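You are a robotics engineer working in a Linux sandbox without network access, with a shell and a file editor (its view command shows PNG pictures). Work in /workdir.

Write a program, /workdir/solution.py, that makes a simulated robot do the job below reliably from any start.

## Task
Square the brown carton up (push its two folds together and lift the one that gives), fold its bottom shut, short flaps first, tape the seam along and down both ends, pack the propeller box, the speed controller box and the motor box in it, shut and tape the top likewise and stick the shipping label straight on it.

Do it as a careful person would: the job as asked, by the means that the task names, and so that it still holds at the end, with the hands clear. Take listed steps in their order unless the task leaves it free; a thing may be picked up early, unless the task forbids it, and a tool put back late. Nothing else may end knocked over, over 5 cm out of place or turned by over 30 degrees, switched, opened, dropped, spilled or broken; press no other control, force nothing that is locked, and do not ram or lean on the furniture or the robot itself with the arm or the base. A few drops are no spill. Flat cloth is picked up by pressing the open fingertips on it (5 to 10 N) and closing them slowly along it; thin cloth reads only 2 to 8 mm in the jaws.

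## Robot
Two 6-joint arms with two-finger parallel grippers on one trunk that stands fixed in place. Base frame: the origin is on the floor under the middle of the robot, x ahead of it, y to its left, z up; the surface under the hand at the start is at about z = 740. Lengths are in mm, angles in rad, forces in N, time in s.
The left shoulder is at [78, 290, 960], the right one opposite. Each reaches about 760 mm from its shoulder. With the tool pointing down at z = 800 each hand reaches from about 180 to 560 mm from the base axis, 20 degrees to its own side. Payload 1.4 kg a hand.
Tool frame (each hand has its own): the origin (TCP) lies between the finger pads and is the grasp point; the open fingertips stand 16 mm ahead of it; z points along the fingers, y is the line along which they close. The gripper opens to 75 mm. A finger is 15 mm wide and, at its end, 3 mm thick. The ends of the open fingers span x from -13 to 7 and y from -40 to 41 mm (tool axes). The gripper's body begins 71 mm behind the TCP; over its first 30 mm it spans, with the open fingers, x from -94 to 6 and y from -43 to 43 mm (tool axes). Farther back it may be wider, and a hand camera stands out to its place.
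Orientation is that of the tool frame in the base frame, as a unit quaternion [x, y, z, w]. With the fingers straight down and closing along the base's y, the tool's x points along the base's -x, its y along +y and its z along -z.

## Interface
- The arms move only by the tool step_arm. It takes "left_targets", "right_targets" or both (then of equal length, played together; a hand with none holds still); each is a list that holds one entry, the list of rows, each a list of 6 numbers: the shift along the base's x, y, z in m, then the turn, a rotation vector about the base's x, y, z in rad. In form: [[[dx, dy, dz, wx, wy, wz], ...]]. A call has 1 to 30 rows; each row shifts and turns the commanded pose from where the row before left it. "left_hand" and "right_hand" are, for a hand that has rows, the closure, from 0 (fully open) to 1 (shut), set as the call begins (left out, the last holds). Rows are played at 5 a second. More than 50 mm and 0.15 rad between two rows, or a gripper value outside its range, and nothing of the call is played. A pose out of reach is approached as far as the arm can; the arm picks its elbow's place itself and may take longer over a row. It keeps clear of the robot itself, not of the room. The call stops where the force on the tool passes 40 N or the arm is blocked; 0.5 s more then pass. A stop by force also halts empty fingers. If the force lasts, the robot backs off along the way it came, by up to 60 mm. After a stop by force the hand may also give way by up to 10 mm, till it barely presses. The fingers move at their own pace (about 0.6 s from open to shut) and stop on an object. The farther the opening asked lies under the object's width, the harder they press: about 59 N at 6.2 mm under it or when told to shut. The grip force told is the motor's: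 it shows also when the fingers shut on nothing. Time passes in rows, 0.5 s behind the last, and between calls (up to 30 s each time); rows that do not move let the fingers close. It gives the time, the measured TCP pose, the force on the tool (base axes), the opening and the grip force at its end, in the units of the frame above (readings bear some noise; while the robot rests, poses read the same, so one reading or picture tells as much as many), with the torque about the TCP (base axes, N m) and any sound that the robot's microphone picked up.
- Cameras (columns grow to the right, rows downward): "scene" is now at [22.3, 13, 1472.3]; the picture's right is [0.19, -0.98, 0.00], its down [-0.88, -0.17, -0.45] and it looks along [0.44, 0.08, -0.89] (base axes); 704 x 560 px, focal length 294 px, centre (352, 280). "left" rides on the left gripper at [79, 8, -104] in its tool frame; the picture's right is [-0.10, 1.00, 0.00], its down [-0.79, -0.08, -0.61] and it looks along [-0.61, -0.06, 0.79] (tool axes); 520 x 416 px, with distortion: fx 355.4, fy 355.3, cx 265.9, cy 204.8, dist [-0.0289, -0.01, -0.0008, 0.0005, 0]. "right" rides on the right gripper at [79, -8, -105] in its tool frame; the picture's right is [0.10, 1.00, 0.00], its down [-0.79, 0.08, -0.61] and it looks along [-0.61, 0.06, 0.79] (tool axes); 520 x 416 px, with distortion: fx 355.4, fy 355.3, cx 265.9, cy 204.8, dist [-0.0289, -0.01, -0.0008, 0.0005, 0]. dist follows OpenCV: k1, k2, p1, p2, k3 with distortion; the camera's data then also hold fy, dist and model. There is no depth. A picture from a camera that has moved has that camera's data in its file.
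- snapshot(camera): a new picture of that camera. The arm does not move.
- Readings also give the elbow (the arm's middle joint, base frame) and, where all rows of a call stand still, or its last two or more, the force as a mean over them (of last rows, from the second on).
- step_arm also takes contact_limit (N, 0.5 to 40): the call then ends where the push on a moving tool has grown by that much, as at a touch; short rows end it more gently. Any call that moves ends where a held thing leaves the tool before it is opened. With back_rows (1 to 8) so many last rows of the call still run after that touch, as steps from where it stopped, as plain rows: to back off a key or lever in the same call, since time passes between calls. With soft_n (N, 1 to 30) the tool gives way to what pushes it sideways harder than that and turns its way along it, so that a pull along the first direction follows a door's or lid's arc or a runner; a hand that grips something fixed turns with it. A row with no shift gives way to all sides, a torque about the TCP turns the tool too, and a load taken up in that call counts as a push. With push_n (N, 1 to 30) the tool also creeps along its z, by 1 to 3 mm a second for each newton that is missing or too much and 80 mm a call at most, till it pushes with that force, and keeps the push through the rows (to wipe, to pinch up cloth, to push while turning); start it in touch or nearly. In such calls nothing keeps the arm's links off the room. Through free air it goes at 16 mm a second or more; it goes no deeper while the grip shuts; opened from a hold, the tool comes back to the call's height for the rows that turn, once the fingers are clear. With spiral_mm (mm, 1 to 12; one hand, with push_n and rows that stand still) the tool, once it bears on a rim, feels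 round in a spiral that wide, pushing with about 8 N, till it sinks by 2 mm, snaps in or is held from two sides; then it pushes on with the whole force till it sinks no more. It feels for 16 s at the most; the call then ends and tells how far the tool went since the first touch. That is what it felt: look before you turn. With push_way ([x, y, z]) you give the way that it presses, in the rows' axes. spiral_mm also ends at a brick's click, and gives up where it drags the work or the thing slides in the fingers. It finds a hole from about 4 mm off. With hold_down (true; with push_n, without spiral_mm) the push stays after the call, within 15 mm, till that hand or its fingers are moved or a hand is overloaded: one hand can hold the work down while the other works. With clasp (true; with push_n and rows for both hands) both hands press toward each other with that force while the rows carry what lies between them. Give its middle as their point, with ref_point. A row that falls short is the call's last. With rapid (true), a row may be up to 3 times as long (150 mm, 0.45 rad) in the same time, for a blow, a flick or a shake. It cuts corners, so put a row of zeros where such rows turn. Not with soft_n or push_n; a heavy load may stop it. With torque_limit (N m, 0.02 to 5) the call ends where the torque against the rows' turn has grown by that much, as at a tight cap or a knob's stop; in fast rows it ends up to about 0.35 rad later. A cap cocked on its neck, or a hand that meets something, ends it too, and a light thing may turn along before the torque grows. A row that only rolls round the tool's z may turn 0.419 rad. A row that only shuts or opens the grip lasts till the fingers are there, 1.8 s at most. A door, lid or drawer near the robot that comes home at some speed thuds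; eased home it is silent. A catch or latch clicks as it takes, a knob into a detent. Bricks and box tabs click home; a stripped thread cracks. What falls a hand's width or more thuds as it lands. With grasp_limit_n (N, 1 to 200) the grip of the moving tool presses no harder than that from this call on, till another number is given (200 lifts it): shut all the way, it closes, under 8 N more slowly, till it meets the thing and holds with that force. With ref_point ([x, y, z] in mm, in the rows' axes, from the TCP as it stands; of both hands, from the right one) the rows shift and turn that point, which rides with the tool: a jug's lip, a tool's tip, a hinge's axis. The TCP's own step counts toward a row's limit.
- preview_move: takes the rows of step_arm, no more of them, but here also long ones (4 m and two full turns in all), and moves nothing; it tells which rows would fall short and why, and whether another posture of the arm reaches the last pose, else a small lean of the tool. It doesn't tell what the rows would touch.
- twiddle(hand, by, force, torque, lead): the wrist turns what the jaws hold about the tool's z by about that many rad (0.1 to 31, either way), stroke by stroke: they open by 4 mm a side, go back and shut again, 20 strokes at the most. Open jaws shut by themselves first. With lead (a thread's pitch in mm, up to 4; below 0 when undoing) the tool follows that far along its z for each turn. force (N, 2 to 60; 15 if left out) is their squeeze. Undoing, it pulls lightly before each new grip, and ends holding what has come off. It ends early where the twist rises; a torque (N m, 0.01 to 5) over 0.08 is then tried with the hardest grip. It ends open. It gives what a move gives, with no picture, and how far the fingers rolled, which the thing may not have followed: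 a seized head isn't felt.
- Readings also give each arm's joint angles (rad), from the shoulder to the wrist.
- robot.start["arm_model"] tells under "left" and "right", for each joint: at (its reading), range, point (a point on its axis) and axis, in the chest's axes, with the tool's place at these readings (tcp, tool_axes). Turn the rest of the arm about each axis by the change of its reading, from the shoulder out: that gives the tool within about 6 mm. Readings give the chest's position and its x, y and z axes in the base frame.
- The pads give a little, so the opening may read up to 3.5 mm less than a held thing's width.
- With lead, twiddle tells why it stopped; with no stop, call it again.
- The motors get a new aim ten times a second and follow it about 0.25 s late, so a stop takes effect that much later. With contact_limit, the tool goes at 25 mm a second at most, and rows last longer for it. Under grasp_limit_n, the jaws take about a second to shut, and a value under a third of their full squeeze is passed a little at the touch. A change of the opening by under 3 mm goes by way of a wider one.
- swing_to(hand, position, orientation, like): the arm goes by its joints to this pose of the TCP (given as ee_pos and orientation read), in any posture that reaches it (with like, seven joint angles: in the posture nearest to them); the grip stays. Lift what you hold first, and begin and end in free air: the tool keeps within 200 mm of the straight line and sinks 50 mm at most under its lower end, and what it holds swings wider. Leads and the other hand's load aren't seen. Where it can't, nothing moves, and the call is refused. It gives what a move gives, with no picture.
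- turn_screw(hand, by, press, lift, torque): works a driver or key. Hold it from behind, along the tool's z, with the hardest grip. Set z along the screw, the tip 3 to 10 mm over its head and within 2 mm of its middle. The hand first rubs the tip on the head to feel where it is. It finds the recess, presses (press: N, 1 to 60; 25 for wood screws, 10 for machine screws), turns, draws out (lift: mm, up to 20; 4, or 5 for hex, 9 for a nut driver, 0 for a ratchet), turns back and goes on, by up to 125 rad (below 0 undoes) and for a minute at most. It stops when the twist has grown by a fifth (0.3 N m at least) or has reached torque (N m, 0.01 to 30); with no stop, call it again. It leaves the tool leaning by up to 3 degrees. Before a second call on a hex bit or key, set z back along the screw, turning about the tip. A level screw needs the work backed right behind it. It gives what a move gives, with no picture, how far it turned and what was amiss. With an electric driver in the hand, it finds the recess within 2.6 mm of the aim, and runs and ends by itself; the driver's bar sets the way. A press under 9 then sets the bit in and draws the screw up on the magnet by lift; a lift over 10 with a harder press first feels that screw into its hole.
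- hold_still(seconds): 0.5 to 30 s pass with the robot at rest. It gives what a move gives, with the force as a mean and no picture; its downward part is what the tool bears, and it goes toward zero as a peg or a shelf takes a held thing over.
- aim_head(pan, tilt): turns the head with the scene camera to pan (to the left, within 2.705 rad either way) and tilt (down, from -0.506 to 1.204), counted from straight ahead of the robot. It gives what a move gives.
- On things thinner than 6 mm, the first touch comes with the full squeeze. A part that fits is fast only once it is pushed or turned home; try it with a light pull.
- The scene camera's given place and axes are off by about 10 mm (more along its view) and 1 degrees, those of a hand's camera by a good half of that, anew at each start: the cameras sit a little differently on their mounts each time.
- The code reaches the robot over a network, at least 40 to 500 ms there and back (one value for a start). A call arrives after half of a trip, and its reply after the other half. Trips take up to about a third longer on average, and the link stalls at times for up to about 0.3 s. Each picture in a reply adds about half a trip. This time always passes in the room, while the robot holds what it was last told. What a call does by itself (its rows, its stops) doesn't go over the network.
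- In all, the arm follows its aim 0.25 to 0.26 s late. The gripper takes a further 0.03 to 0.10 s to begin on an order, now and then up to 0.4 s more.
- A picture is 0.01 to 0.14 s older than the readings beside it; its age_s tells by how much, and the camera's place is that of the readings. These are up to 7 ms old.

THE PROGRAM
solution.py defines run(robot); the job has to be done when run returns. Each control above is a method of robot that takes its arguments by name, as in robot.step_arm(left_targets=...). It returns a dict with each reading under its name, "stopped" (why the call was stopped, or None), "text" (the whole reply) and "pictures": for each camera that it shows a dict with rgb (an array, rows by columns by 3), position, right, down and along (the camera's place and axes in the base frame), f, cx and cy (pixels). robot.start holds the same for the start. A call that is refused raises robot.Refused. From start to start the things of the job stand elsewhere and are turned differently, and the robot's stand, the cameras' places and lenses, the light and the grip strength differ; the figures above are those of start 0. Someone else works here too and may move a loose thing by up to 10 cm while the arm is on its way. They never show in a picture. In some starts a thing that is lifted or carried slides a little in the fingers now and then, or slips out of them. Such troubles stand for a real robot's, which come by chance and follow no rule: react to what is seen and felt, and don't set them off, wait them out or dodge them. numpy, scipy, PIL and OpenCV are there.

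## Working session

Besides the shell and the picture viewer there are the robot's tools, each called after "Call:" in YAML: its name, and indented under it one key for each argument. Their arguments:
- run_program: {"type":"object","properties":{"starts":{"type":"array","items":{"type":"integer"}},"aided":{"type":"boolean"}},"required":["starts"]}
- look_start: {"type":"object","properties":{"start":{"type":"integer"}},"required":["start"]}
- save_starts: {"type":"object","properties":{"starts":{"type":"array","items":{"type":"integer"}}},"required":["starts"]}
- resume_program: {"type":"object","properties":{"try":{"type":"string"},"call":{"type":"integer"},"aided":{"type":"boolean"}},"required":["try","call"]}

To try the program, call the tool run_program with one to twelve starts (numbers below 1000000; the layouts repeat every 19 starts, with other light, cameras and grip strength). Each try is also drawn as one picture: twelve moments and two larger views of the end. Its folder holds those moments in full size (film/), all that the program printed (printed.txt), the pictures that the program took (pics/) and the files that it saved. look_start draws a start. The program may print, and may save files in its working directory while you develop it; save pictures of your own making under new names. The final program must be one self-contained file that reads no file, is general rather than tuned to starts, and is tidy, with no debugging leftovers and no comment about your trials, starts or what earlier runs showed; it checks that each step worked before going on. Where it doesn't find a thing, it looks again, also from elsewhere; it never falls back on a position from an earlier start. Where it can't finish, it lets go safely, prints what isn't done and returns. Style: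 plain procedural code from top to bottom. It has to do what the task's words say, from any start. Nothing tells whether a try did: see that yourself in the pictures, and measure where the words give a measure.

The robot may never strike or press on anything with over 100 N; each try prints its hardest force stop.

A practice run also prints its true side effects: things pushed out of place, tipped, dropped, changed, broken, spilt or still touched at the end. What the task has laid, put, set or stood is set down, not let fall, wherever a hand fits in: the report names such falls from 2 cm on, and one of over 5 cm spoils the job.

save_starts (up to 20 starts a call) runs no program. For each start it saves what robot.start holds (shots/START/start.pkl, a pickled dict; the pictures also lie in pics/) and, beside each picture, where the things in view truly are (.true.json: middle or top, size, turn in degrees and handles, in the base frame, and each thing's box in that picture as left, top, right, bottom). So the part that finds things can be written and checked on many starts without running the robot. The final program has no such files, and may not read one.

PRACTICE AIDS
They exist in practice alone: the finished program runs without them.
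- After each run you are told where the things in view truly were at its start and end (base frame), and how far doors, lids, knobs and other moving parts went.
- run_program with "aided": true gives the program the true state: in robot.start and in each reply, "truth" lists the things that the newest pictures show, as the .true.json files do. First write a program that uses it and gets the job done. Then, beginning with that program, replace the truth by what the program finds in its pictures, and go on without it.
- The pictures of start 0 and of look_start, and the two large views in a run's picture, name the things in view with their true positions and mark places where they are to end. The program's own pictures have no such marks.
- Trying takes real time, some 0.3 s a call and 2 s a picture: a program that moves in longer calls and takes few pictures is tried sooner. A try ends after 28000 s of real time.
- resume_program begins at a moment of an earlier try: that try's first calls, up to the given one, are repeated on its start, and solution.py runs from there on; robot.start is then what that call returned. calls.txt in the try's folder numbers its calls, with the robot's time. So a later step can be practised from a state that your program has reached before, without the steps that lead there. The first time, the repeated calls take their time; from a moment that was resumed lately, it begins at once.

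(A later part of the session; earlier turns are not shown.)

```bash
cd /workdir; cat src/a_geometry.py src/b_things.py src/c_arms.py
```

```text
"""Sets up, packs, tapes and labels the brown carton with two arms.

The carton is squared lying on its side, stood on its head to have its bottom shut and taped,
turned upright, packed, shut, taped and labelled. Lengths are in mm, forces in N, joint angles
in rad and all other angles in degrees.
"""
from collections import namedtuple
from types import SimpleNamespace

import cv2
import numpy as np
from numpy.linalg import norm
from scipy.optimize import least_squares
from scipy.spatial.transform import Rotation

DEG = np.pi / 180
ZERO = np.zeros(3)
AHEAD, LEFT, UP = np.eye(3)
TABLE = 740.0

# What is known as the job goes on: the robot, its last readings, and where the things are.
world = SimpleNamespace()


class Trouble(Exception):
    """A step did not go as it should."""


# ------------------------------------------------------------------ geometry

def spin(axis, angle):
    """Rotation matrices about a base axis, for angles in rad of any shape."""
    i, j = (axis + 1) % 3, (axis + 2) % 3
    R = np.zeros(np.shape(angle) + (3, 3))
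    R[..., axis, axis] = 1
    R[..., i, i] = R[..., j, j] = np.cos(angle)
    R[..., j, i] = np.sin(angle)
    R[..., i, j] = -R[..., j, i]
    return R


def Rx(angle):
    return spin(0, angle * DEG)


def Ry(angle):
    return spin(1, angle * DEG)


def Rz(angle):
    return spin(2, angle * DEG)


def sin(angle):
    return np.sin(angle * DEG)


def cos(angle):
    return np.cos(angle * DEG)


def wrap(angle, period=360):
    return (angle + period / 2) % period - period / 2


def rotvec(R):
    return Rotation.from_matrix(R).as_rotvec()


def rotmat(w):
    return Rotation.from_rotvec(w).as_matrix()


def apply(R, v):
    return (R @ np.asarray(v, float)[..., None])[..., 0]


def inverse(R):
    return np.swapaxes(R, -1, -2)


def unit(v):
    return v / norm(v, axis=-1, keepdims=True)


def grid(*axes):
    return np.stack(np.meshgrid(*axes, indexing='ij'), -1).reshape(-1, len(axes)).astype(float)


CUBE = grid((0, 1), (0, 1), (0, 1))


def slab(corner, a, b, c):
    """The eight corners of a box, from one corner and its three edges."""
    return np.asarray(corner, float) + CUBE @ np.array([a, b, c], float)


def block(xs, ys, zs):
    return grid(xs, ys, zs)


def disc(centre, radius, zs):
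    angles = np.arange(0, 360, 15)
    return np.array([(centre[0] + radius * cos(a), centre[1] + radius * sin(a), z)
                     for z in zs for a in angles])


def at_place(points, place):
    """Points moved from a thing's own frame to its place (x, y, yaw) on the table."""
    place = np.asarray(place, float)
    return apply(Rz(place[..., 2]), points) + place * [1, 1, 0]


def from_place(points, place):
    """Points on the table, in the own frame of a thing at a place."""
    return apply(Rz(-place[..., 2]), points - place * [1, 1, 0])


def gaps(spheres, solids):
    """The least distance of each sphere (..., 4) from the boxes (n, 8, 3)."""
    edges = solids[:, [4, 2, 1]] - solids[:, :1]
    axes = unit(edges)
    local = (spheres[..., :3] @ axes.reshape(-1, 3).T).reshape(spheres.shape[:-1] + (-1, 3))
    d = np.abs(local - apply(axes, solids.mean(1))) - norm(edges, axis=2) / 2
    return (norm(np.maximum(d, 0), axis=-1) + np.minimum(d.max(-1), 0)).min(-1) - spheres[..., 3]


def sphere_gap(a, b):
    """The least distance between two sets of spheres."""
    d = norm(a[..., :, None, :3] - b[..., None, :, :3], axis=-1)
    return (d - a[..., :, None, 3] - b[..., None, :, 3]).min((-1, -2))


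# ------------------------------------------------------------------ the things

LENGTH, WIDTH, CARD, FLAP = 210.0, 140.0, 3.6, 70.7
HINGE = (48.0, 44.0, 48.0, 44.0)   # half the height of the front, right, back and left wall
FLAT, INVERTED, LYING, UPRIGHT = range(4)   # quarter turns away from the robot

# wall: the angle between a long and a short wall. flaps: bottom four, then top four; 90 is shut.
Carton = namedtuple('Carton', 'place turns wall flaps')

BOXES = {'propeller box': (140.0, 44.0, 28.0),
         'speed controller box': (78.0, 50.0, 26.0),
         'motor box': (56.0, 56.0, 42.0)}
BOX_COLOURS = dict(zip(BOXES, ('orange', 'green', 'blue')))
BOX_MASS, BOX_SQUEEZE = 0.08, 20

# The tape gun in its own frame, as it lies on its side with the handle behind.
GUN_HEIGHT = TABLE + 29
GUN_ROLLER = np.array([143.0, -50.0, 0.0])
GUN_HANDLE, GUN_MASS, GUN_MIDDLE = 23.0, 0.45, np.array([20.0, 0.0, 0.0])
GUN_SOLIDS = np.array([block((-152, -16), (-28, -5), (-29, 16)),
                       block((-16, 94), (-46, 64), (-29, 25)),
                       block((94, 155), (-62, -10), (-29, 25))])
GUN_SPHERES = np.array([(39 + 30 * cos(a), 9 + 30 * sin(a), 0, 30) for a in range(0, 360, 60)]
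                       + [(143, -50, z, 14) for z in (-14, 14)]
                       + [(110, -30, z, 18) for z in (-10, 10)]
                       + [(x, -16.5, 0, 17) for x in range(-140, -20, 25)], float)

# The feeder in its own frame, with the label standing out toward the robot.
FEEDER = block((-53, 57), (-59, 59), (TABLE, TABLE + 75))
LABEL_END = np.array([-83.0, 0.0, TABLE + 75])
LABEL = block((-83, 17), (-30, 30), (TABLE + 75, TABLE + 75.2))

# The leaflet leans back from the middle of its lower edge.
LEAFLET_SLOPE = np.array([0.589, 0.0, 0.808])
LEAFLET = slab((0, -210, TABLE), 328 * LEAFLET_SLOPE, 420 * LEFT, (8.1, 0, -5.9))
DRAWINGS = [slab(TABLE * UP + (up - 27) * LEAFLET_SLOPE + (left - width / 2) * LEFT,
                 54 * LEAFLET_SLOPE, width * LEFT, ZERO)
            for left, up, width in ((-102, 44, 100), (100, 47, 80), (150, 133, 62), (49, 135, 78),
                                    (-53, 127, 64), (150, 215, 54), (47, 222, 54), (-55, 226, 48),
                                    (-157, 227, 60))]

# The robot's own base plate, body and camera post, and the side wall of the room.
FIXTURES = np.array([block((-70, 156), (-403, 403), (875, 893)),
                     block((-70, 150), (-450, 450), (TABLE, 840)),
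                     block((-60, 20), (-40, 40), (890, 1500)),
                     block((-300, 900), (520, 540), (0, 1600))])
GUARDED = block((-70, 161), (-460, 460), (TABLE, 852))[None]   # the robot takes no aim in here
TABLE_TOP = block((150, 1000), (-950, 550), (TABLE - 40, TABLE))[None]


def carton_slabs(carton):
    """The carton's four walls and eight flaps as it rests on the table."""
    side = WIDTH * np.array([0, -cos(carton.wall), sin(carton.wall)])
    corners = np.cumsum([LENGTH / 2 * LEFT - side / 2, -LENGTH * LEFT, side, LENGTH * LEFT, -side], 0)
    slabs = np.zeros((12, 8, 3))
    for k in range(4):
        start, run = corners[k], corners[k + 1] - corners[k]
        along = unit(run)
        out = np.array([0, -along[2], along[1]])
        slabs[k] = slab(start - HINGE[k] * AHEAD, run, 2 * HINGE[k] * AHEAD, CARD * out)
        for index, end in ((k, -AHEAD), (k + 4, AHEAD)):
            angle = carton.flaps[index]
            face = out * cos(angle) + end * sin(angle)
            slabs[4 + index] = slab(start + CARD * along + HINGE[k] * end + CARD / 2 * (out - face),
                                    run - 2 * CARD * along, FLAP * (end * cos(angle) - out * sin(angle)),
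                                    CARD * face)
    slabs = slabs @ Ry(90 * carton.turns).T
    slabs[..., 2] += TABLE - slabs[..., 2].min()
    return at_place(slabs, carton.place)


def with_flaps(carton, indices, angle):
    flaps = np.array(carton.flaps, float)
    flaps[list(indices)] = angle
    return carton._replace(flaps=flaps)


def box_solid(name, place):
    length, width, height = BOXES[name]
    return at_place(block((-length / 2, length / 2), (-width / 2, width / 2),
                          (TABLE, TABLE + height)), place)


def solids_of(name, place):
    if name in BOXES:
        return box_solid(name, place)[None]
    if name == 'tape gun':
        return at_place(GUN_SOLIDS + GUN_HEIGHT * UP, place)
    if name == 'label feeder':
        return at_place(np.array([FEEDER, LABEL]), place)
    return at_place(LEAFLET[None], place)


def obstacles(*without):
    """Everything that stands on the table, and the fixtures, as boxes."""
    solids = [FIXTURES] + [solids_of(name, place) for name, place in world.places.items()
                           if name not in without]
    if world.carton and 'carton' not in without:
        solids += [carton_slabs(carton) for carton in [world.carton] + world.maybe]
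    return np.concatenate(solids)


def loose_things():
    """The things on the table that may be put aside."""
    return [name for name in (*BOXES, 'tape gun') if name in world.places]


# ------------------------------------------------------------------ the arms

HANDS = ('left', 'right')
OTHER = {'left': 'right', 'right': 'left'}
SIDE = {'left': -1, 'right': 1}
SHOULDER = {hand: np.array([60.0, -300.0 * SIDE[hand], 960.0]) for hand in HANDS}
UPPER_ARM, FOREARM, ELBOW_BEND, WRIST = 264.0, 252.2, 0.2402, 74.0
TOOL = np.array([44.0, 0.0, 166.3])
LOWEST = np.array([-2.583, -1.535, 0.035, -1.535, 0.035, -2.059])
HIGHEST = np.array([3.019, 2.059, 3.054, 1.535, 3.106, 2.059])
STIFFNESS = np.array([80.0, 80.0, 80.0, 10.0, 10.0, 10.0])   # N m per rad
BACKLASH = np.array([.12, .05, .03, .04, .05, .04]) * DEG
FRICTION = np.array([.28, .2, .35, .66, .73, .56]) * DEG + BACKLASH   # the lag that it causes
LOAD_FRICTION = np.array([0, .12, .09, 0, 0, 0]) * DEG   # more of that lag for each N m
MOST_TRIM = np.array([1, 1.5, 1.5, 3, 3, 3]) * DEG
DOWN = np.diag([-1.0, 1.0, -1.0])
TIP = np.array([-0.5, 0.0, 16.0])
HEEL = np.array([-8.0, 0.0, 16.0])   # the corner of the fingertips that does not slip

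# The spread of each arm's errors: joint zeros, give under load, camera mount, shoulder mount.
ARM_ERRORS = np.r_[np.array([1, 1, 1, 2, 1.5, 2]) * DEG, 0, .002, .002, .012, .02, 0,
                   5, 4, 7, [.5 * DEG] * 3, [4] * 3, [DEG] * 3]

# What a hand holds, in the tool's frame.
Cargo = namedtuple('Cargo', 'name width mass middle spheres')
NOTHING = Cargo(None, 0.0, 0.0, ZERO, np.zeros((0, 4)))

# A point of the tool is to be at p with the tool turned to R, pushing with force.
Goal = namedtuple('Goal', 'p R point jaws force cargo squeeze', defaults=(ZERO, 0.0, ZERO, NOTHING, 200))


def tool(yaw, pitch=0, lean=0, roll=0):
    """Fingers down, then pitched to point toward yaw and leant to point to the left of it."""
    return Rz(yaw) @ Ry(-pitch) @ Rx(lean) @ Rz(roll) @ DOWN


def shifted(goal, by=ZERO, **changes):
    return goal._replace(p=goal.p + by, **changes)


def backed(goal, distance, up=0, **changes):
    return shifted(goal, up * UP - distance * goal.R[:, 2], force=ZERO, **changes)


def placed(goal, place):
    """A goal moved from a thing's own frame to its place, or to many places."""
    R = Rz(place[..., 2])
    return goal._replace(p=at_place(goal.p, place), R=R @ goal.R, force=apply(R, goal.force))


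def tip_depth(R, direction):
    """How far the corners of the shut fingertips stand out from their middle in a direction."""
    return np.abs(direction @ R) @ [7.5, 3, 0]


def chain(hand, q):
    """The tool's pose, and a point on each joint's axis with that axis, for joints (..., 6)."""
    s = SIDE[hand]
    base = spin(2, s * q[..., 0])
    link = [(base @ spin(1, a))[..., 2] for a in (q[..., 1], q[..., 1] + q[..., 2] - ELBOW_BEND)]
    wrist = base @ spin(1, q[..., 1:4].sum(-1))
    R = wrist @ spin(0, s * (q[..., 4] - np.pi / 2)) @ spin(2, s * q[..., 5])
    none = 0 * link[0]
    points = np.cumsum(np.stack([none + SHOULDER[hand], 20 * base[..., 0], UPPER_ARM * link[0],
                                 FOREARM * link[1], WRIST * wrist[..., 2], none], -2), -2)
    axes = np.stack([none + s * UP] + [base[..., 1]] * 3 + [s * wrist[..., 0], s * R[..., 2]], -2)
    return points[..., 5, :] + R @ TOOL, R, points, axes


def joint_margin(q):
    return np.minimum(q - LOWEST, HIGHEST - q).min(-1)


def inverse_chain(hand, p, R):
    """The joints for a pose of the tool, and how far they are from their limits."""
    s = SIDE[hand]
    w = p - R @ TOOL - SHOULDER[hand]
    azimuth = np.arctan2(w[..., 1], w[..., 0])
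    M = spin(2, -azimuth) @ R
    pitch = (np.arctan2(M[..., 0, 2], M[..., 2, 2]) + 0.6) % (2 * np.pi) - 0.6
    out = np.hypot(w[..., 0], w[..., 1]) - 20 - WRIST * np.sin(pitch)
    up = w[..., 2] - WRIST * np.cos(pitch)
    span = np.hypot(out, up)
    elbow = np.arccos(np.clip((span ** 2 - UPPER_ARM ** 2 - FOREARM ** 2)
                              / (2 * UPPER_ARM * FOREARM), -1, 1))
    lift = np.arctan2(out, up) - np.arctan2(FOREARM * np.sin(elbow),
                                            UPPER_ARM + FOREARM * np.cos(elbow))
    q = np.stack([s * azimuth, lift, elbow + ELBOW_BEND, pitch - lift - elbow - ELBOW_BEND,
                  np.pi / 2 - s * np.arcsin(np.clip(M[..., 1, 2], -1, 1)),
                  s * np.arctan2(M[..., 1, 0], M[..., 1, 1])], -1)
    return q, np.minimum(joint_margin(q), (UPPER_ARM + FOREARM - span) / 150)


def torques(links, where, force):
    """The joint torques (N m) of a force that acts at a place."""
    points, axes = links[2:]
    moments = np.cross(where[..., None, :] - points, np.asarray(force)[..., None, :])
    return (moments * axes).sum(-1) / 1000


def outer_torques(links, goal):
    """The joint torques that carry a goal's cargo and push with its force."""
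    p, R = links[:2]
    return (torques(links, p + R @ goal.cargo.middle, 9.81 * goal.cargo.mass * UP)
            + torques(links, p + R @ goal.point, goal.force))


def weight_torques(links):
    """The joint torques that carry the arm itself."""
    p, R, points, axes = links
    middles = [points[..., i:i + 2, :].mean(-2) for i in (1, 2, 3, 4)]
    middles.append(points[..., 5, :] + 70 * R[..., 2])
    return sum(torques(links, middle, 9.81 * mass * UP) * (np.arange(6) < i + 2)
               for i, (middle, mass) in enumerate(zip(middles, (1.24, .85, .46, .35, .75))))


def true_pose(hand, q, load, errors):
    """Where the tool truly is when the joints read q and bear the torques load."""
    p, R = chain(hand, q + errors[:6] - errors[6:12] * load)[:2]
    tilt = rotmat(errors[21:24])
    return apply(tilt, p - SHOULDER[hand]) + SHOULDER[hand] + errors[18:21], tilt @ R


def joint_load(hand, q, goal):
    links = chain(hand, q)
    return weight_torques(links) + outer_torques(links, goal)


def tool_pose(hand, q, goal):
    return true_pose(hand, q, joint_load(hand, q, goal), world.arms[hand].errors)


def solve(hand, goal):
    """The joint readings at which the tool truly meets a goal, and their margin."""
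    p = aim_p = goal.p - apply(goal.R, goal.point)
    aim_R = goal.R
    for _ in range(2):
        q = inverse_chain(hand, aim_p, aim_R)[0]
        got_p, got_R = tool_pose(hand, q, goal)
        aim_p, aim_R = aim_p + p - got_p, goal.R @ inverse(got_R) @ aim_R
    return inverse_chain(hand, aim_p, aim_R)


def hand_spheres(hand, jaws):
    """The gripper with its camera as spheres in the tool's frame, the fingertips first."""
    finger = [(-.5, 2, 10, 7), (-5, 4, -8, 11), (-10, 7, -28, 17), (-18, 12, -50, 22),
              (-65, 12, -64, 20)]
    camera = -8 * SIDE[hand]
    return np.array([(x, s * (y + jaws / 2), z, r) for x, y, z, r in finger for s in (1, -1)]
                    + [(x, y, -82, 26) for x in (-18, -70) for y in (-21, 21)]
                    + [(-44, 0, z, 32) for z in (-110, -140, -170)]
                    + [(x, camera, -126, 8) for x in (0, 20, 40, 60)] + [(86, camera, -113, 19)])


def arm_spheres(hand, q, jaws, cargo=NOTHING):
    """The whole arm as spheres (..., n, 4): gripper, cargo, wrist, forearm and upper arm."""
    p, R, points, axes = chain(hand, q + world.arms[hand].errors[:6])
    points, axes = np.moveaxis(points, -2, 0), np.moveaxis(axes, -2, 0)
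    carried = np.vstack([hand_spheres(hand, jaws), cargo.spheres])
    along = (points[3] - points[2]) / FOREARM
    knee = points[2] + 60 * (along * np.sin(ELBOW_BEND) + np.cross(along, axes[2]) * np.cos(ELBOW_BEND))
    rods = [(points[4], points[4] - 65 * SIDE[hand] * axes[4], 3, 36),
            (points[3] - 15 * axes[3], points[3] + 15 * axes[3], 2, 38), (points[3], knee, 7, 40),
            (points[2] - 25 * axes[2], points[2] + 25 * axes[2], 2, 42), (points[2], points[1], 6, 42)]
    centres = np.concatenate([p[..., None, :] + carried[:, :3] @ inverse(R)]
                             + [np.linspace(a, b, n, axis=-2) for a, b, n, r in rods], -2)
    radii = np.concatenate([carried[:, 3]] + [[r] * n for a, b, n, r in rods])
    return np.concatenate([centres, np.broadcast_to(radii[:, None], centres.shape[:-1] + (1,))], -1)


def clearance(spheres, solids):
    """How far an arm is from the boxes and from its own upper arm."""
    return np.minimum(gaps(spheres[..., :-3, :], solids).min(-1),
                      sphere_gap(spheres[..., :-20, :], spheres[..., -6:, :]) - 10)
```

```bash
cd /workdir; cat src/d_motion.py src/h_planning.py src/z_run.py
```

```text
# ------------------------------------------------------------------ moving

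def readings(hand):
    angles = np.array(world.reply[hand + '_joint angles'], float)[[0, 1, 3, 4, 5, 6]]
    return angles - BACKLASH * world.arms[hand].drift


def opening(hand):
    return world.reply[hand + '_width']


def measured(hand):
    """The hand's last goal, moved to where the hand has really got to."""
    goal = world.arms[hand].goal
    p, R = tool_pose(hand, readings(hand), goal)
    return goal._replace(p=p + R @ goal.point, R=R)


def adopt(hand):
    """Take where the hand is as its goal, with no push."""
    arm = world.arms[hand]
    arm.trim, arm.wanted = np.zeros(6), readings(hand)
    arm.goal = arm.goal._replace(force=ZERO)
    arm.goal = measured(hand)


def spheres_now(hand):
    return arm_spheres(hand, readings(hand), opening(hand), world.arms[hand].goal.cargo)


def motor_aims(hand, path, goal):
    """Aims for the soft joints that make up for their friction, the cargo and the wanted push."""
    arm = world.arms[hand]
    aims = path + arm.trim + outer_torques(chain(hand, path), goal) / STIFFNESS
    for aim, q, load in zip(aims, path, joint_load(hand, path, goal)):
        arm.drift = np.clip(arm.drift + (q - arm.wanted) / (0.25 * DEG), -1, 1)
        arm.wanted = q
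        aim += (FRICTION + LOAD_FRICTION * np.abs(load)) * arm.drift
    return np.clip(aims, LOWEST + 0.01, HIGHEST - 0.01)


def resample(path, counts):
    """Divide each step of a path into so many parts."""
    return np.vstack([path[:1]] + [np.linspace(a, b, n + 1)[1:]
                                   for a, b, n in zip(path, path[1:], counts)])


def rows_of(hand, path):
    p, R = chain(hand, path)[:2]
    return np.c_[np.diff(p, axis=0) / 1000, rotvec(R[1:] @ inverse(R[:-1]))]


def rows_needed(hand, path, step, turn):
    rows = rows_of(hand, path)
    return np.maximum(norm(rows[:, :3], axis=1) * 1000 / step, norm(rows[:, 3:], axis=1) / turn)


def play(paths, goals, rest):
    """Run the arms together through joints and forces (n, 9), to end at their goals."""
    count = max(len(path) for path in paths.values()) + rest
    aims, grips = {}, {}
    for hand, path in paths.items():
        arm = world.arms[hand]
        path = path[np.minimum(np.arange(count), len(path) - 1)]
        pushing = goals[hand]._replace(force=path[:, 6:])
        aims[hand] = np.vstack([arm.sent, motor_aims(hand, path[:, :6], pushing)])
        if goals[hand].jaws != arm.goal.jaws:
            grips[hand + '_hand'] = float(np.clip(1 - goals[hand].jaws / 75, 0, 1))
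            grips['grasp_limit_n'] = min(goals[hand].squeeze for hand in paths)
        arm.goal = goals[hand]
    parts = np.max([rows_needed(hand, aims[hand], 45, 0.135) for hand in aims], 0).astype(int) + 1
    aims = {hand: resample(aims[hand], parts) for hand in aims}
    for first in range(0, parts.sum(), 30):
        targets = {}
        for hand, path in aims.items():
            targets[hand + '_targets'] = [rows_of(hand, path[first:first + 31]).tolist()]
            world.arms[hand].sent = path[first:first + 31][-1]
        world.reply = world.robot.step_arm(**targets, **grips)
        world.heard += (world.reply.get('heard') or '').split(', ')
        grips = {}
        if world.reply['stopped']:
            for hand in HANDS:
                adopt(hand)
                world.arms[hand].sent = readings(hand)
            raise Trouble(world.reply['stopped'])
        for hand in aims:
            if any(key.startswith(hand + ' hand out of reach') for key in world.reply):
                adopt(hand)
                raise Trouble('the %s hand could not follow its way' % hand)


def move(step=10, turn=6, rest=1, **ways):
    """Move the hands in straight lines, side by side, through a goal or a list of goals each."""
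    ways = {hand: way if isinstance(way, list) else [way] for hand, way in ways.items()}
    last = {hand: world.arms[hand].goal for hand in ways}
    paths = {hand: [np.r_[world.arms[hand].wanted, last[hand].force]] for hand in ways}
    for k in range(max(len(way) for way in ways.values())):
        legs, count = {}, 1
        for hand, way in ways.items():
            a, b = last[hand], way[min(k, len(way) - 1)]
            a, w = shifted(a, a.R @ (b.point - a.point)), rotvec(b.R @ a.R.T)
            count = max(count, norm(b.p - a.p) / step, norm(w) / (turn * DEG), norm(b.force - a.force) / 2)
            legs[hand], last[hand] = (a, b, w), b
        t = np.linspace(0, 1, int(np.ceil(count)) + 1)[1:, None]
        for hand, (a, b, w) in legs.items():
            line = b._replace(p=a.p + t * (b.p - a.p), R=rotmat(t * w) @ a.R,
                              force=a.force + t * (b.force - a.force))
            q, margin = solve(hand, line)
            if margin.min() < -0.04:
                raise Trouble('the %s hand cannot reach there' % hand)
            paths[hand] += list(np.c_[q, line.force])
    paths = {hand: np.array(path) for hand, path in paths.items()}
    swing = np.max([np.abs(np.diff(path[:, :6], axis=0)).max(1) for path in paths.values()], 0)
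    parts = (swing / (1.3 * turn * DEG)).astype(int) + 1
    play({hand: resample(path, parts)[1:] for hand, path in paths.items()}, last, rest)


def settle(*hands, within=2.0):
    """Trim the aims of hands that are free until they are truly at their goals."""
    for _ in range(4):
        off = [hand for hand in hands if norm(measured(hand).p - world.arms[hand].goal.p) > within]
        if not off:
            return
        for hand in off:
            arm = world.arms[hand]
            error = arm.wanted - readings(hand)
            error *= np.abs(error) > np.array([.08, .08, .08, .15, .15, .3]) * DEG
            onward = error * arm.drift >= 0.75 * np.abs(error)
            arm.trim = np.clip(arm.trim + np.where(onward, 1, 0.7) * error, -MOST_TRIM, MOST_TRIM)
            arm.drift = np.where(onward, arm.drift, 0.8 * np.sign(error))
        move(rest=2, **{hand: world.arms[hand].goal for hand in off})


def wait(seconds):
    world.reply = world.robot.hold_still(seconds=seconds)


def grip(hand, jaws, squeeze=200):
    move(rest=4 if squeeze == 200 else 7, **{hand: world.arms[hand].goal._replace(jaws=jaws, squeeze=squeeze)})


def free_way(hand, start, end, jaws, other, solids):
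    """Joints from start to end that keep clear of the boxes and of the other arm's spheres."""
    def room(q):
        spheres = arm_spheres(hand, q, jaws, world.arms[hand].goal.cargo)
        return np.minimum(clearance(spheres, solids), sphere_gap(spheres, other) - 20)

    def line(*stops):
        stops = np.array(stops)
        return resample(stops, (np.abs(np.diff(stops, axis=0)).max(1) / 0.06).astype(int) + 1)

    def is_free(path):
        need = 30
        for q, there in ((start, room_at_ends[0]), (end, room_at_ends[1])):
            need = np.minimum(need, there - 3 + 25 * np.abs(path - q).max(1))
        return (room(path) >= need).all()

    room_at_ends = room(np.array([start, end]))
    if is_free(line(start, end)):
        return line(start, end)
    random = np.random.default_rng(0)
    raised = np.array([0, -0.15, -0.15, 0.15, 0, 0])
    for spread in (0.5, 1, 1.5, 2, 3, 4):
        vias = np.array([start, end]) + spread * (raised + random.normal(0, 0.15, (120, 2, 6)))
        vias += random.uniform(0, 0.5, (120, 2, 1)) * np.array([end - start, start - end])
        vias = np.clip(vias, LOWEST + 0.1, HIGHEST - 0.1)
        paths = [line(start, *via, end) for via in vias[room(vias).min(1) > 25]]
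        for path in sorted(paths, key=len)[:40]:
            if is_free(path):
                return path
    raise Trouble('the %s arm has no free way' % hand)


def travel(rest=2, **goals):
    """Bring the hands through free air to their goals, together where that is safe."""
    solids = np.concatenate([obstacles(), TABLE_TOP])
    ends, jaws, paths = {}, {}, {}
    for hand, goal in goals.items():
        ends[hand], margin = solve(hand, goal)
        if margin < 0:
            raise Trouble('the %s hand cannot reach there' % hand)
        jaws[hand] = max(goal.jaws, opening(hand))

    def spheres(hand, q):
        return arm_spheres(hand, q, jaws[hand], goals[hand].cargo)

    def follow(paths):
        for hand, path in paths.items():
            arm = world.arms[hand]
            arm.trim = np.zeros(6)
            pace = 0.7 if arm.goal.cargo.name else 1.0
            rows = np.r_[0, np.cumsum(rows_needed(hand, path, 42 * pace, 0.125 * pace) + 1e-6)]
            t = np.linspace(0, 1, int(rows[-1]) + 3)[1:]
            eased = rows[-1] * np.interp(t, [0, t[0], 1 - t[0], 1], [0, t[0] / 2, 1 - t[0] / 2, 1])
            paths[hand] = np.array([np.interp(eased, rows, joint) for joint in path.T]).T
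        count = max(len(path) for path in paths.values())
        return {hand: path[np.minimum(np.arange(count), len(path) - 1)] for hand, path in paths.items()}

    def run(paths):
        play({hand: np.c_[path, np.zeros((len(path), 3))] for hand, path in paths.items()}, goals, rest)

    order = sorted(goals, key=lambda hand: -sphere_gap(spheres(hand, ends[hand]), spheres_now(OTHER[hand])))
    other = spheres_now(OTHER[order[0]])
    for hand in order:
        paths[hand] = free_way(hand, world.arms[hand].wanted, ends[hand], jaws[hand], other, solids)
        other = spheres(hand, ends[hand])
    paths = follow(paths)
    if len(paths) == 2:
        apart = sphere_gap(*[spheres(hand, path) for hand, path in paths.items()])
        if apart.min() < min(50, apart[0] - 3, apart[-1] - 3):
            for hand in order:
                run({hand: paths[hand]})
            return
    run(paths)


def park(**azimuths):
    """Draw the hands in to their own shoulders, turned outward, for the head to see the table."""
    goals = {}
    for hand, azimuth in (azimuths or {'left': 5, 'right': 30}).items():
        yaw, goal = -SIDE[hand] * azimuth, world.arms[hand].goal
        p = SHOULDER[hand] + Rz(yaw) @ [270, 0, 40]
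        if norm(p - goal.p) > 1:
            goals[hand] = goal._replace(p=p, R=tool(yaw, 15), point=ZERO, force=ZERO)
    if goals:
        travel(**goals)


def renew_aim(hand):
    """Tell the robot the hand's aim outright, as steps add up wrongly after a stop."""
    p, R = chain(hand, world.arms[hand].sent)[:2]
    world.reply = world.robot.swing_to(hand=hand, position=p.tolist(), like=world.reply[hand + '_joint angles'],
                                       orientation=Rotation.from_matrix(R).as_quat().tolist())


def start_arms(robot):
    world.robot, world.reply, world.heard, world.arms = robot, robot.start, [], {}
    for hand in HANDS:
        arm = world.arms[hand] = SimpleNamespace(errors=np.zeros(24), drift=np.zeros(6))
        p, R = chain(hand, readings(hand))[:2]
        camera = robot.start['pictures'][hand]
        axes = np.array([camera[key] for key in ('right', 'down', 'along')], float).T
        arm.goal, arm.mount = Goal(p, R, jaws=75.0), (R.T @ (camera['position'] - p), R.T @ axes)
        arm.sent = readings(hand)
        adopt(hand)



# ------------------------------------------------------------------ planning
#
# A pose is a dict with a goal for one hand or both, given about a thing's place. It may also hold
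# the 'body' that the hands move, its 'walls' that have to stay clear of the wrist or 'clear of' some
# room, the 'share' of the way to that place at which it is taken, and an 'offset' from that place.
# A job is a list of parts; each part is a dict of the styles it can be done in, with their poses.
# Ease is 1 where there is fair room for the joints and round the arms, and 0 where there is none.

# The places of the carton at which the arms may be able to do each of its jobs.
SQUARING_PLACES = grid(range(335, 471, 15), range(-335, -154, 20), range(-20, 5, 6))
TURNING_PLACES = grid(range(375, 481, 15), range(-255, -79, 25), range(-26, -1, 6))
FOLDING_PLACES = grid(range(335, 426, 15), range(-250, -89, 20), range(-10, 7, 4))
PACKING_PLACES = grid(range(350, 411, 15), range(-250, -169, 20), range(-10, 7, 4))
TAPING_PLACES = grid(range(395, 471, 15), range(-250, -89, 20), range(32, 53, 4))
LABELLING_PLACES = grid(range(370, 471, 20), range(-290, -89, 25), range(4, 53, 8))


def body_of(solids):
    """Boxes as a cloud of small spheres."""
    edges = solids[:, [4, 2, 1]] - solids[:, :1]
    points = (solids[:, :1] + grid(np.linspace(0, 1, 5), (0, 1), (0, 1)) @ edges).reshape(-1, 3)
    return np.c_[points, np.zeros(len(points))]


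def carton_body(carton, shift=ZERO):
    return body_of(carton_slabs(carton._replace(place=ZERO)) + shift)[::2]


def stance(pose, places):
    """For each place, the ease of a pose for the arms alone, and all that it fills as spheres."""
    easy, arms, aimed = np.full(len(places), 2.0), [], []
    for hand in HANDS:
        if hand in pose:
            goal = placed(pose[hand], places)
            q, margin = solve(hand, goal)
            aims = q + outer_torques(chain(hand, q), goal) / STIFFNESS
            arms.append(arm_spheres(hand, q, goal.jaws, goal.cargo))
            aimed.append(arm_spheres(hand, aims - world.arms[hand].errors[:6], goal.jaws))
            easy = np.min([easy, margin / 0.12, (joint_margin(aims) + 0.04) / 0.12,
                           clearance(aimed[-1], GUARDED) / 14], 0)
    if 'walls' in pose:
        outside = arms[0][:, -20:] if arms else pose['clear of'] + np.zeros((len(places), 1, 4))
        outside = np.dstack([from_place(outside[..., :3], places[:, None]), outside[..., 3]])
        easy = np.minimum(easy, gaps(outside, pose['walls']).min(-1) / 10 + 0.2)
    if len(arms) == 2:
        easy = np.minimum(easy, np.minimum(sphere_gap(*arms), sphere_gap(*aimed)) / 20)
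    if 'body' in pose:
        arms.append(np.insert(at_place(pose['body'][:, :3], places[:, None]), 3, 0, axis=-1))
    return easy, np.concatenate(arms, -2)


def on_the_way(pose, places, start):
    places = places if start is None else start + pose.get('share', 1) * (places - start)
    return places + apply(Rz(places[:, 2]), pose.get('offset', ZERO))


def ease(poses, places, solids, movable=(), start=None, slack=0):
    """The ease of going through some poses, for each place. Movable things only lessen it."""
    easy = np.full(len(places), 2.0)
    for pose in poses:
        live = np.flatnonzero(easy > 0)
        if len(live):
            own, spheres = stance(pose, on_the_way(pose, places[live], start))
            easy[live] = np.minimum(easy[live], own)
            live, spheres = live[own > 0], spheres[own > 0]
        if len(live):
            easy[live] = np.minimum(easy[live], (gaps(spheres, solids).min(-1) + slack) / 20)
            if len(movable):
                easy[live] = np.minimum(easy[live], np.maximum(gaps(spheres, movable).min(-1) / 15, 0.9))
    return easy


def rate(job, places, start=None):
    """The ease of each part of a job on the carton, by style and place."""
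    solids = obstacles('carton', *loose_things())
    movable = np.array([solid for name in loose_things() for solid in solids_of(name, world.places[name])])
    return [np.array([ease(poses, places, solids, movable, start) for poses in part.values()])
            for part in job]


def job_ease(job, places, start=None):
    return np.min([ratings.max(0) for ratings in rate(job, places, start)], 0)


def choose(places, easy):
    """The place that is easiest along with those round it, as the carton may land off; and its ease."""
    nearness = np.exp(-(((places[:, None] - places) / [22, 28, 7]) ** 2).sum(-1))
    easy = np.clip(easy, 0, 1)
    best = (easy + 2 * nearness @ easy / nearness.sum(1).max()).argmax()
    return places[best], easy[best]


def room_of(poses, place, start=None):
    return np.vstack([stance(pose, on_the_way(pose, place[None], start))[1][0] for pose in poses])


def best_styles(job, place, start=None):
    """The style in which each part of a job is best done at a place, and the room that it takes."""
    styles = [list(part)[np.minimum(ratings, 1.05).argmax()]
              for part, ratings in zip(job, rate(job, place[None], start))]
    return styles, np.vstack([room_of(part[style], place, start) for part, style in zip(job, styles)])


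# ------------------------------------------------------------------ the job

def plan_room():
    """The room that all the jobs on the carton take, each at its best place."""
    tubes = [Carton(ZERO, turns, 90.0, np.repeat([90.0 * (turns > INVERTED), 0], 4)) for turns in range(4)]
    jobs = [(squaring(world.carton), SQUARING_PLACES)] + [(turning(tube), TURNING_PLACES) for tube in tubes[:3]]
    for tube in tubes[INVERTED], tubes[UPRIGHT]:
        sliding = carrying(with_flaps(tube, range(4), 90))
        jobs += [(taping(tube) + sliding, TAPING_PLACES),
                 (short_folding(tube) + long_folding(tube) + sliding, FOLDING_PLACES)]
    places = [choose(places, job_ease(job, places))[0] for job, places in jobs]
    rooms = [best_styles(job, place)[1] for (job, _), place in zip(jobs, places)]
    rooms.append(best_styles(carrying(world.carton), places[0], world.carton.place)[1])
    rooms.append(body_of(carton_slabs(tubes[UPRIGHT]._replace(place=places[-1]))) + [0, 0, 0, 65])
    return np.vstack(rooms)


def clear_table():
    """Put aside what lies in the room that the job takes."""
    world.room = plan_room()
    for name in loose_things():
        if apart(world.room, name) < 12:
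            put_aside(name, world.room)
    survey()


def invert():
    turn_to(INVERTED, lambda carton: short_folding(carton) + long_folding(carton), FOLDING_PLACES)


def set_upright():
    turn_to(UPRIGHT, lambda carton: packing(carton) + short_folding(carton), FOLDING_PLACES)


def put_gun_back():
    """Lay the gun where it was found; if no one grasp does that, by way of another spot."""
    name, home = 'tape gun', world.homes['tape gun']
    if gaps(body_of(carton_slabs(world.carton)), solids_of(name, home)).min() < 25:
        carry(carrying, TURNING_PLACES + 40 * LEFT)
    slack = grid((0, -16, 16), (0, -16, 16), (0, -12, 12))
    for tries in range(6):
        seek(name)
        off = world.places[name] - home
        if max(norm(off[:2]) / 12, abs(wrap(off[2])) / 7) < (3 if tries else 1):
            return
        if not relocate(name, home + slack, 0.3 ** (slack != 0).sum(1)):
            spots = spots_for(name)
            eases = [grasp_ease(name, 'right', grasp, spots) for grasp in grasps_for(name)
                     if grasp_ease(name, 'right', grasp, home + slack).max() > 0.2]
            if not eases or not relocate(name, spots, np.clip(np.max(eases, 0) - 0.3, 0, 0.6)):
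                drag(name)
    raise Trouble('the tape gun is not back in its place')


STEPS = (('find the things', take_stock),
         ('make room', clear_table),
         ('square the carton up', square_up),
         ('stand it on its head', invert),
         ('fold the short bottom flaps', fold_short_flaps),
         ('fold the long bottom flaps', bend_long_flaps),
         ('tape the bottom', tape_seam),
         ('turn it upright', set_upright),
         ('pack the boxes', pack),
         ('fold the short top flaps', fold_short_flaps),
         ('fold the long top flaps', bend_long_flaps),
         ('tape the top', tape_seam),
         ('take the label', take_label),
         ('lay the label on the top', lay_label),
         ('press the label down', press_label),
         ('put the tape gun back', put_gun_back))


def attempt(name, step):
    """Do a step; after a trouble, draw back, look again and go on from what is seen."""
    for tries in range(8):
        try:
            if tries:
                withdraw()
                if step != take_stock:
                    survey()
            step()
            return True
        except (Trouble, world.robot.Refused) as trouble:
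            print('%s: %s' % (name, trouble))
    return False


def start(robot):
    world.places, world.homes, world.carton, world.maybe = {}, {}, None, []
    world.head_errors, world.packed, world.taped, world.label_grasp = np.zeros(6), [], set(), None
    start_arms(robot)


def run(robot):
    start(robot)
    for k, (name, step) in enumerate(STEPS):
        if not attempt(name, step):
            print('Not done: ' + ', '.join(name for name, _ in STEPS[k:]))
            break
    try:
        withdraw()
    except (Trouble, robot.Refused) as trouble:
        print('The hands are not drawn back: %s' % trouble)
```

```bash
cd /workdir; n=$(grep -n "57 N" runs/059_start69/out.txt | head -1 | cut -d: -f1); sed -n "$((n+14)),$((n+52))p" runs/059_start69/out.txt | cut -c1-200; grep -h "take_label" runs/059_start6[0-8]/out.txt runs/059_start7*/out.txt | grep " w0" | awk 'NR%2==1' | cut -c1-140;  grep -h "<< arrange \[('[lr]" runs/059*/out.txt | grep -v "^.*<< arrange \[('right', -\?1" | cut -c1-80 | sort | uniq -c | tail -20; ls runs/059_start69/pics | tail -30 | tr '\n' ' '
```

```text
      ease max 1.25 at [ 439.  -132.6   37.8], n>0.7: 1 of 1
      << arrange [('left', (0, 48, 90), 1, (150, 25)), None]
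 580    FIND scene label feeder [473.5 165.2 -15. ] q 0.54 err [6.5 0.2 2. ]
 581 1658 take_label l [365. 194. 867.] e [-1.3  1.2 -2.5] [0.1 0.6 0.1] F [ 1.5 -1.2 -1.2] w30
 582    FIND scene label feeder [472.4 165.2 -15.2] q 0.53 err [5.4 0.2 1.8]
 583 1661 take_label l [376. 191. 817.] e [-3.1  0.  -2.3] [-0.   0.8 -0.1] F [ 1.  -0.3 -0.4] w30
 584 1663 settle l [376. 191. 817.] e [-0.5 -0.4 -0.3] [-0.1  0.1 -0.1] F [ 0.1  0.  -0.2] w30
 585 1666 take_label l [409. 183. 817.] e [3.4 1.1 2.2] [ 0.  -0.9  0.2] F [-0.1 -0.5 -0.7] w30
 586 1668 take_label l [409. 183. 817.] e [10.8 -1.9 14.3] [-0.7 -3.8 -0.1] F [ 0.3 -0.4 -2.9] w0
 587 1674 take_label l [365. 194. 922.] e [ 1.5 -2.1  0.4] [-0.4 -0.7 -0.1] F [-4.9  3.1  3.3] w0
 588 1679 park l [ 329.  324. 1000.] e [-0.8  0.1 -1.9] [0.  0.3 0.3] F [-0.1 -0.1  1.2] w0
 589    SEEN T3 [ 439.  -132.7   37.7] wall 88 flaps [90 87 90 87 89 86 89 85] q 0.37912494856610846
        TRUE T3 [ 437.7 -134.4   37. ] wall 88 flaps [90 87 90 87 90 86 90 90] known 00001011 res 0.5 err [1.3 1.7 0.7]
      CHECK white 0.04
CHECKPOINT step 13 call 590
STEP 13 lay the label on the top cpu 186
 591 1687 approach l [443. -87. 920.] e [-1.5  2.  -4. ] [ 0.6  0.3 -0. ] F [ 0.  -0.1  0.3] w0
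PRINT lay the label on the top: the carton has moved
 592  >> withdraw
 593 1691 withdraw l [419. -56. 970.] e [-0.4 -2.5 -1.3] [-0.2 -0.  -0.1] F [-0.8  1.8  1. ] w0
 594 1693 withdraw r [ 293. -434.  996.] e [-0.   0.2 -0.8] [-0.   0.2 -0. ] F [-0.1 -0.2  0.5] w68
 595 1695 withdraw r [ 282. -428. 1065.] e [-0.2 -0.2 -0.9] [-0.1  0.3 -0.3] F [-0.1 -0.1  0.6] w68
 596 1700 park l [ 329.  324. 1000.] e [-1.  -0.4 -0.6] [0.2 0.2 0. ] F [-0.   0.5  0.3] w0
 596 1700 park r [ 294. -435. 1000.] e [ 0.7  1.  -1.1] [0.2 0.1 0.1] F [-0.3 -0.4  0.7] w68
 599    SEEN T3 [ 409.  -145.5   52.3] wall 88 flaps [90 87 90 87 89 86 89 85] q 0.37273652581719885
        TRUE T3 [ 408.1 -147.    51.7] wall 88 flaps [90 87 90 87 90 86 90 90] known 10001011 res 0.4 err [0.9 1.5 0.6]
 600 1708 approach l [ 401. -100.  920.] e [-0.5  1.8 -2. ] [0.6 0.2 0.2] F [ 0.3 -0.4  0. ] w0
 602 1712 work l [ 401. -100.  880.] e [-0.8  2.5 -3.3] [0.7 0.4 0.3] F [ 0.1 -0.2  0.3] w0
 603 1713 settle l [ 401. -100.  880.] e [-0.6 -1.7  0.8] [-0.5  0.  -0.3] F [-0.2  0.4 -0. ] w0
 604 1716 work l [ 401. -100.  846.] e [ 0.4 -3.5  9.4] [-1.2 -0.6 -0.3] F [ 2.2 -2.5 -2.9] w0
 605 1722 lay_label r [ 449. -137.  883.] e [-2.6 -0.5 -2. ] [-0.1  0.6 -0.1] F [ 0.1 -0.   0.5] w0
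 606 1724 work r [ 449. -137.  843.] e [-2.5 -0.6 -2.2] [-0.1  0.5 -0. ] F [0.1 0.  0.5] w0
 607 1726 work r [ 449. -137.  843.] e [-1.5  0.1 -1. ] [0.2 0.2 0.1] F [-0.  -0.  -4.8] w0
 608 1728 lay_label l [ 401. -100.  852.] e [-2.9 -0.3 -4. ] [-0.1  0.5 -0.4] F [-0.7  1.3  1. ] w15
 609 1732 lay_label l [354. -63. 886.] e [ 2.5 -1.   1.2] [-0.8 -0.5  0. ] F [-1.4  1.   0.4] w15
 610 1735 work r [ 449. -137.  883.] e [-2.4 -0.3 -1.5] [-0.   0.4  0.1] F [ 0.1 -0.1  0.4] w0
 611 1741 park l [ 329.  324. 1000.] e [ 0.1 -0.6 -1. ] [-0.2  0.1  0.1] F [-0.1  0.1  0.7] w15
 611 1741 park r [ 294. -435. 1000.] e [-0.3  0.4 -1.4] [ 0.2 -0.   0.1] F [-0.1  0.2  0.9] w0
 612    SEEN T3 [ 412.7 -149.4   52.1] wall 89 flaps [90 87 90 87 89 86 88 85] q 0.37213299579743164
 737 1721 take_label l [550.  58. 817.] e [-0.2  0.4  6.3] [ 1.  -1.4  0.6] F [ 2.3  0.  -2.6] w0
 645 1675 take_label l [445.  35. 817.] e [0.7 0.5 5.4] [-0.  -0.6  0.1] F [ 0.1 -0.1 -0.8] w0
 594 1557 take_label l [530.  87. 817.] e [ 1.6 -1.5  7.7] [ 0.8 -1.2  0.4] F [ 2.1  0.1 -2.3] w0
 669 1617 take_label l [358.  53. 817.] e [ 0.7 -1.5 16.2] [-0.  -1.7 -0.4] F [ 2.2  0.6 -4. ] w0
 737 1928 take_label l [426.  -2. 817.] e [ 0.  -0.6  6.7] [ 1.1 -1.8  0.7] F [ 3.  -0.4 -3. ] w0
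 563 1530 take_label l [508. 181. 817.] e [ 5.8 -0.7  7.1] [-0.  -1.8  0.7] F [ 1.7  0.  -1.8] w0
 613 1473 take_label l [468.  31. 817.] e [3.2 0.2 7.6] [ 0.4 -0.4  0. ] F [-0.3 -0.5 -0.7] w0
 687 1760 take_label l [440.  -1. 817.] e [1.1 0.3 6.5] [ 1.3 -1.3  0.8] F [ 2.1 -0.7 -2.1] w0
 596 1632 take_label l [455. 122. 817.] e [ 4.3 -2.7  6.9] [ 0.1 -1.2  0.2] F [ 0.4  0.  -1.3] w0
 635 1648 take_label l [544.  39. 817.] e [ 4.  -3.   5.1] [-0.1 -1.2  0.2] F [ 0.3  0.1 -1.1] w0
 612 1432 take_label l [427.  30. 817.] e [ 4.8 -7.4  7. ] [-1.4 -1.2 -0.4] F [-1.1  0.8 -0.6] w0
      1       << arrange [('left', (0, 48, -90), 1, (150, 25)), None]
      2       << arrange [('left', (0, 48, 90), 1, (150, 25)), None]
     10       << arrange [('left', (0, 60, -90), 1, (150, 25)), None]
615_scene.json 615_scene.png 617_scene.json 617_scene.png 624_scene.json 624_scene.png 627_scene.json 627_scene.png 634_scene.json 634_scene.png 636_scene.json 636_scene.png 647_scene.json 647_scene.png 650_scene.json 650_scene.png 658_scene.json 658_scene.png 660_scene.json 660_scene.png 661_scene.json 661_scene.png 663_right.json 663_right.png 676_scene.json 676_scene.png 679_right.json 679_right.png 682_left.json 682_left.png 
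```

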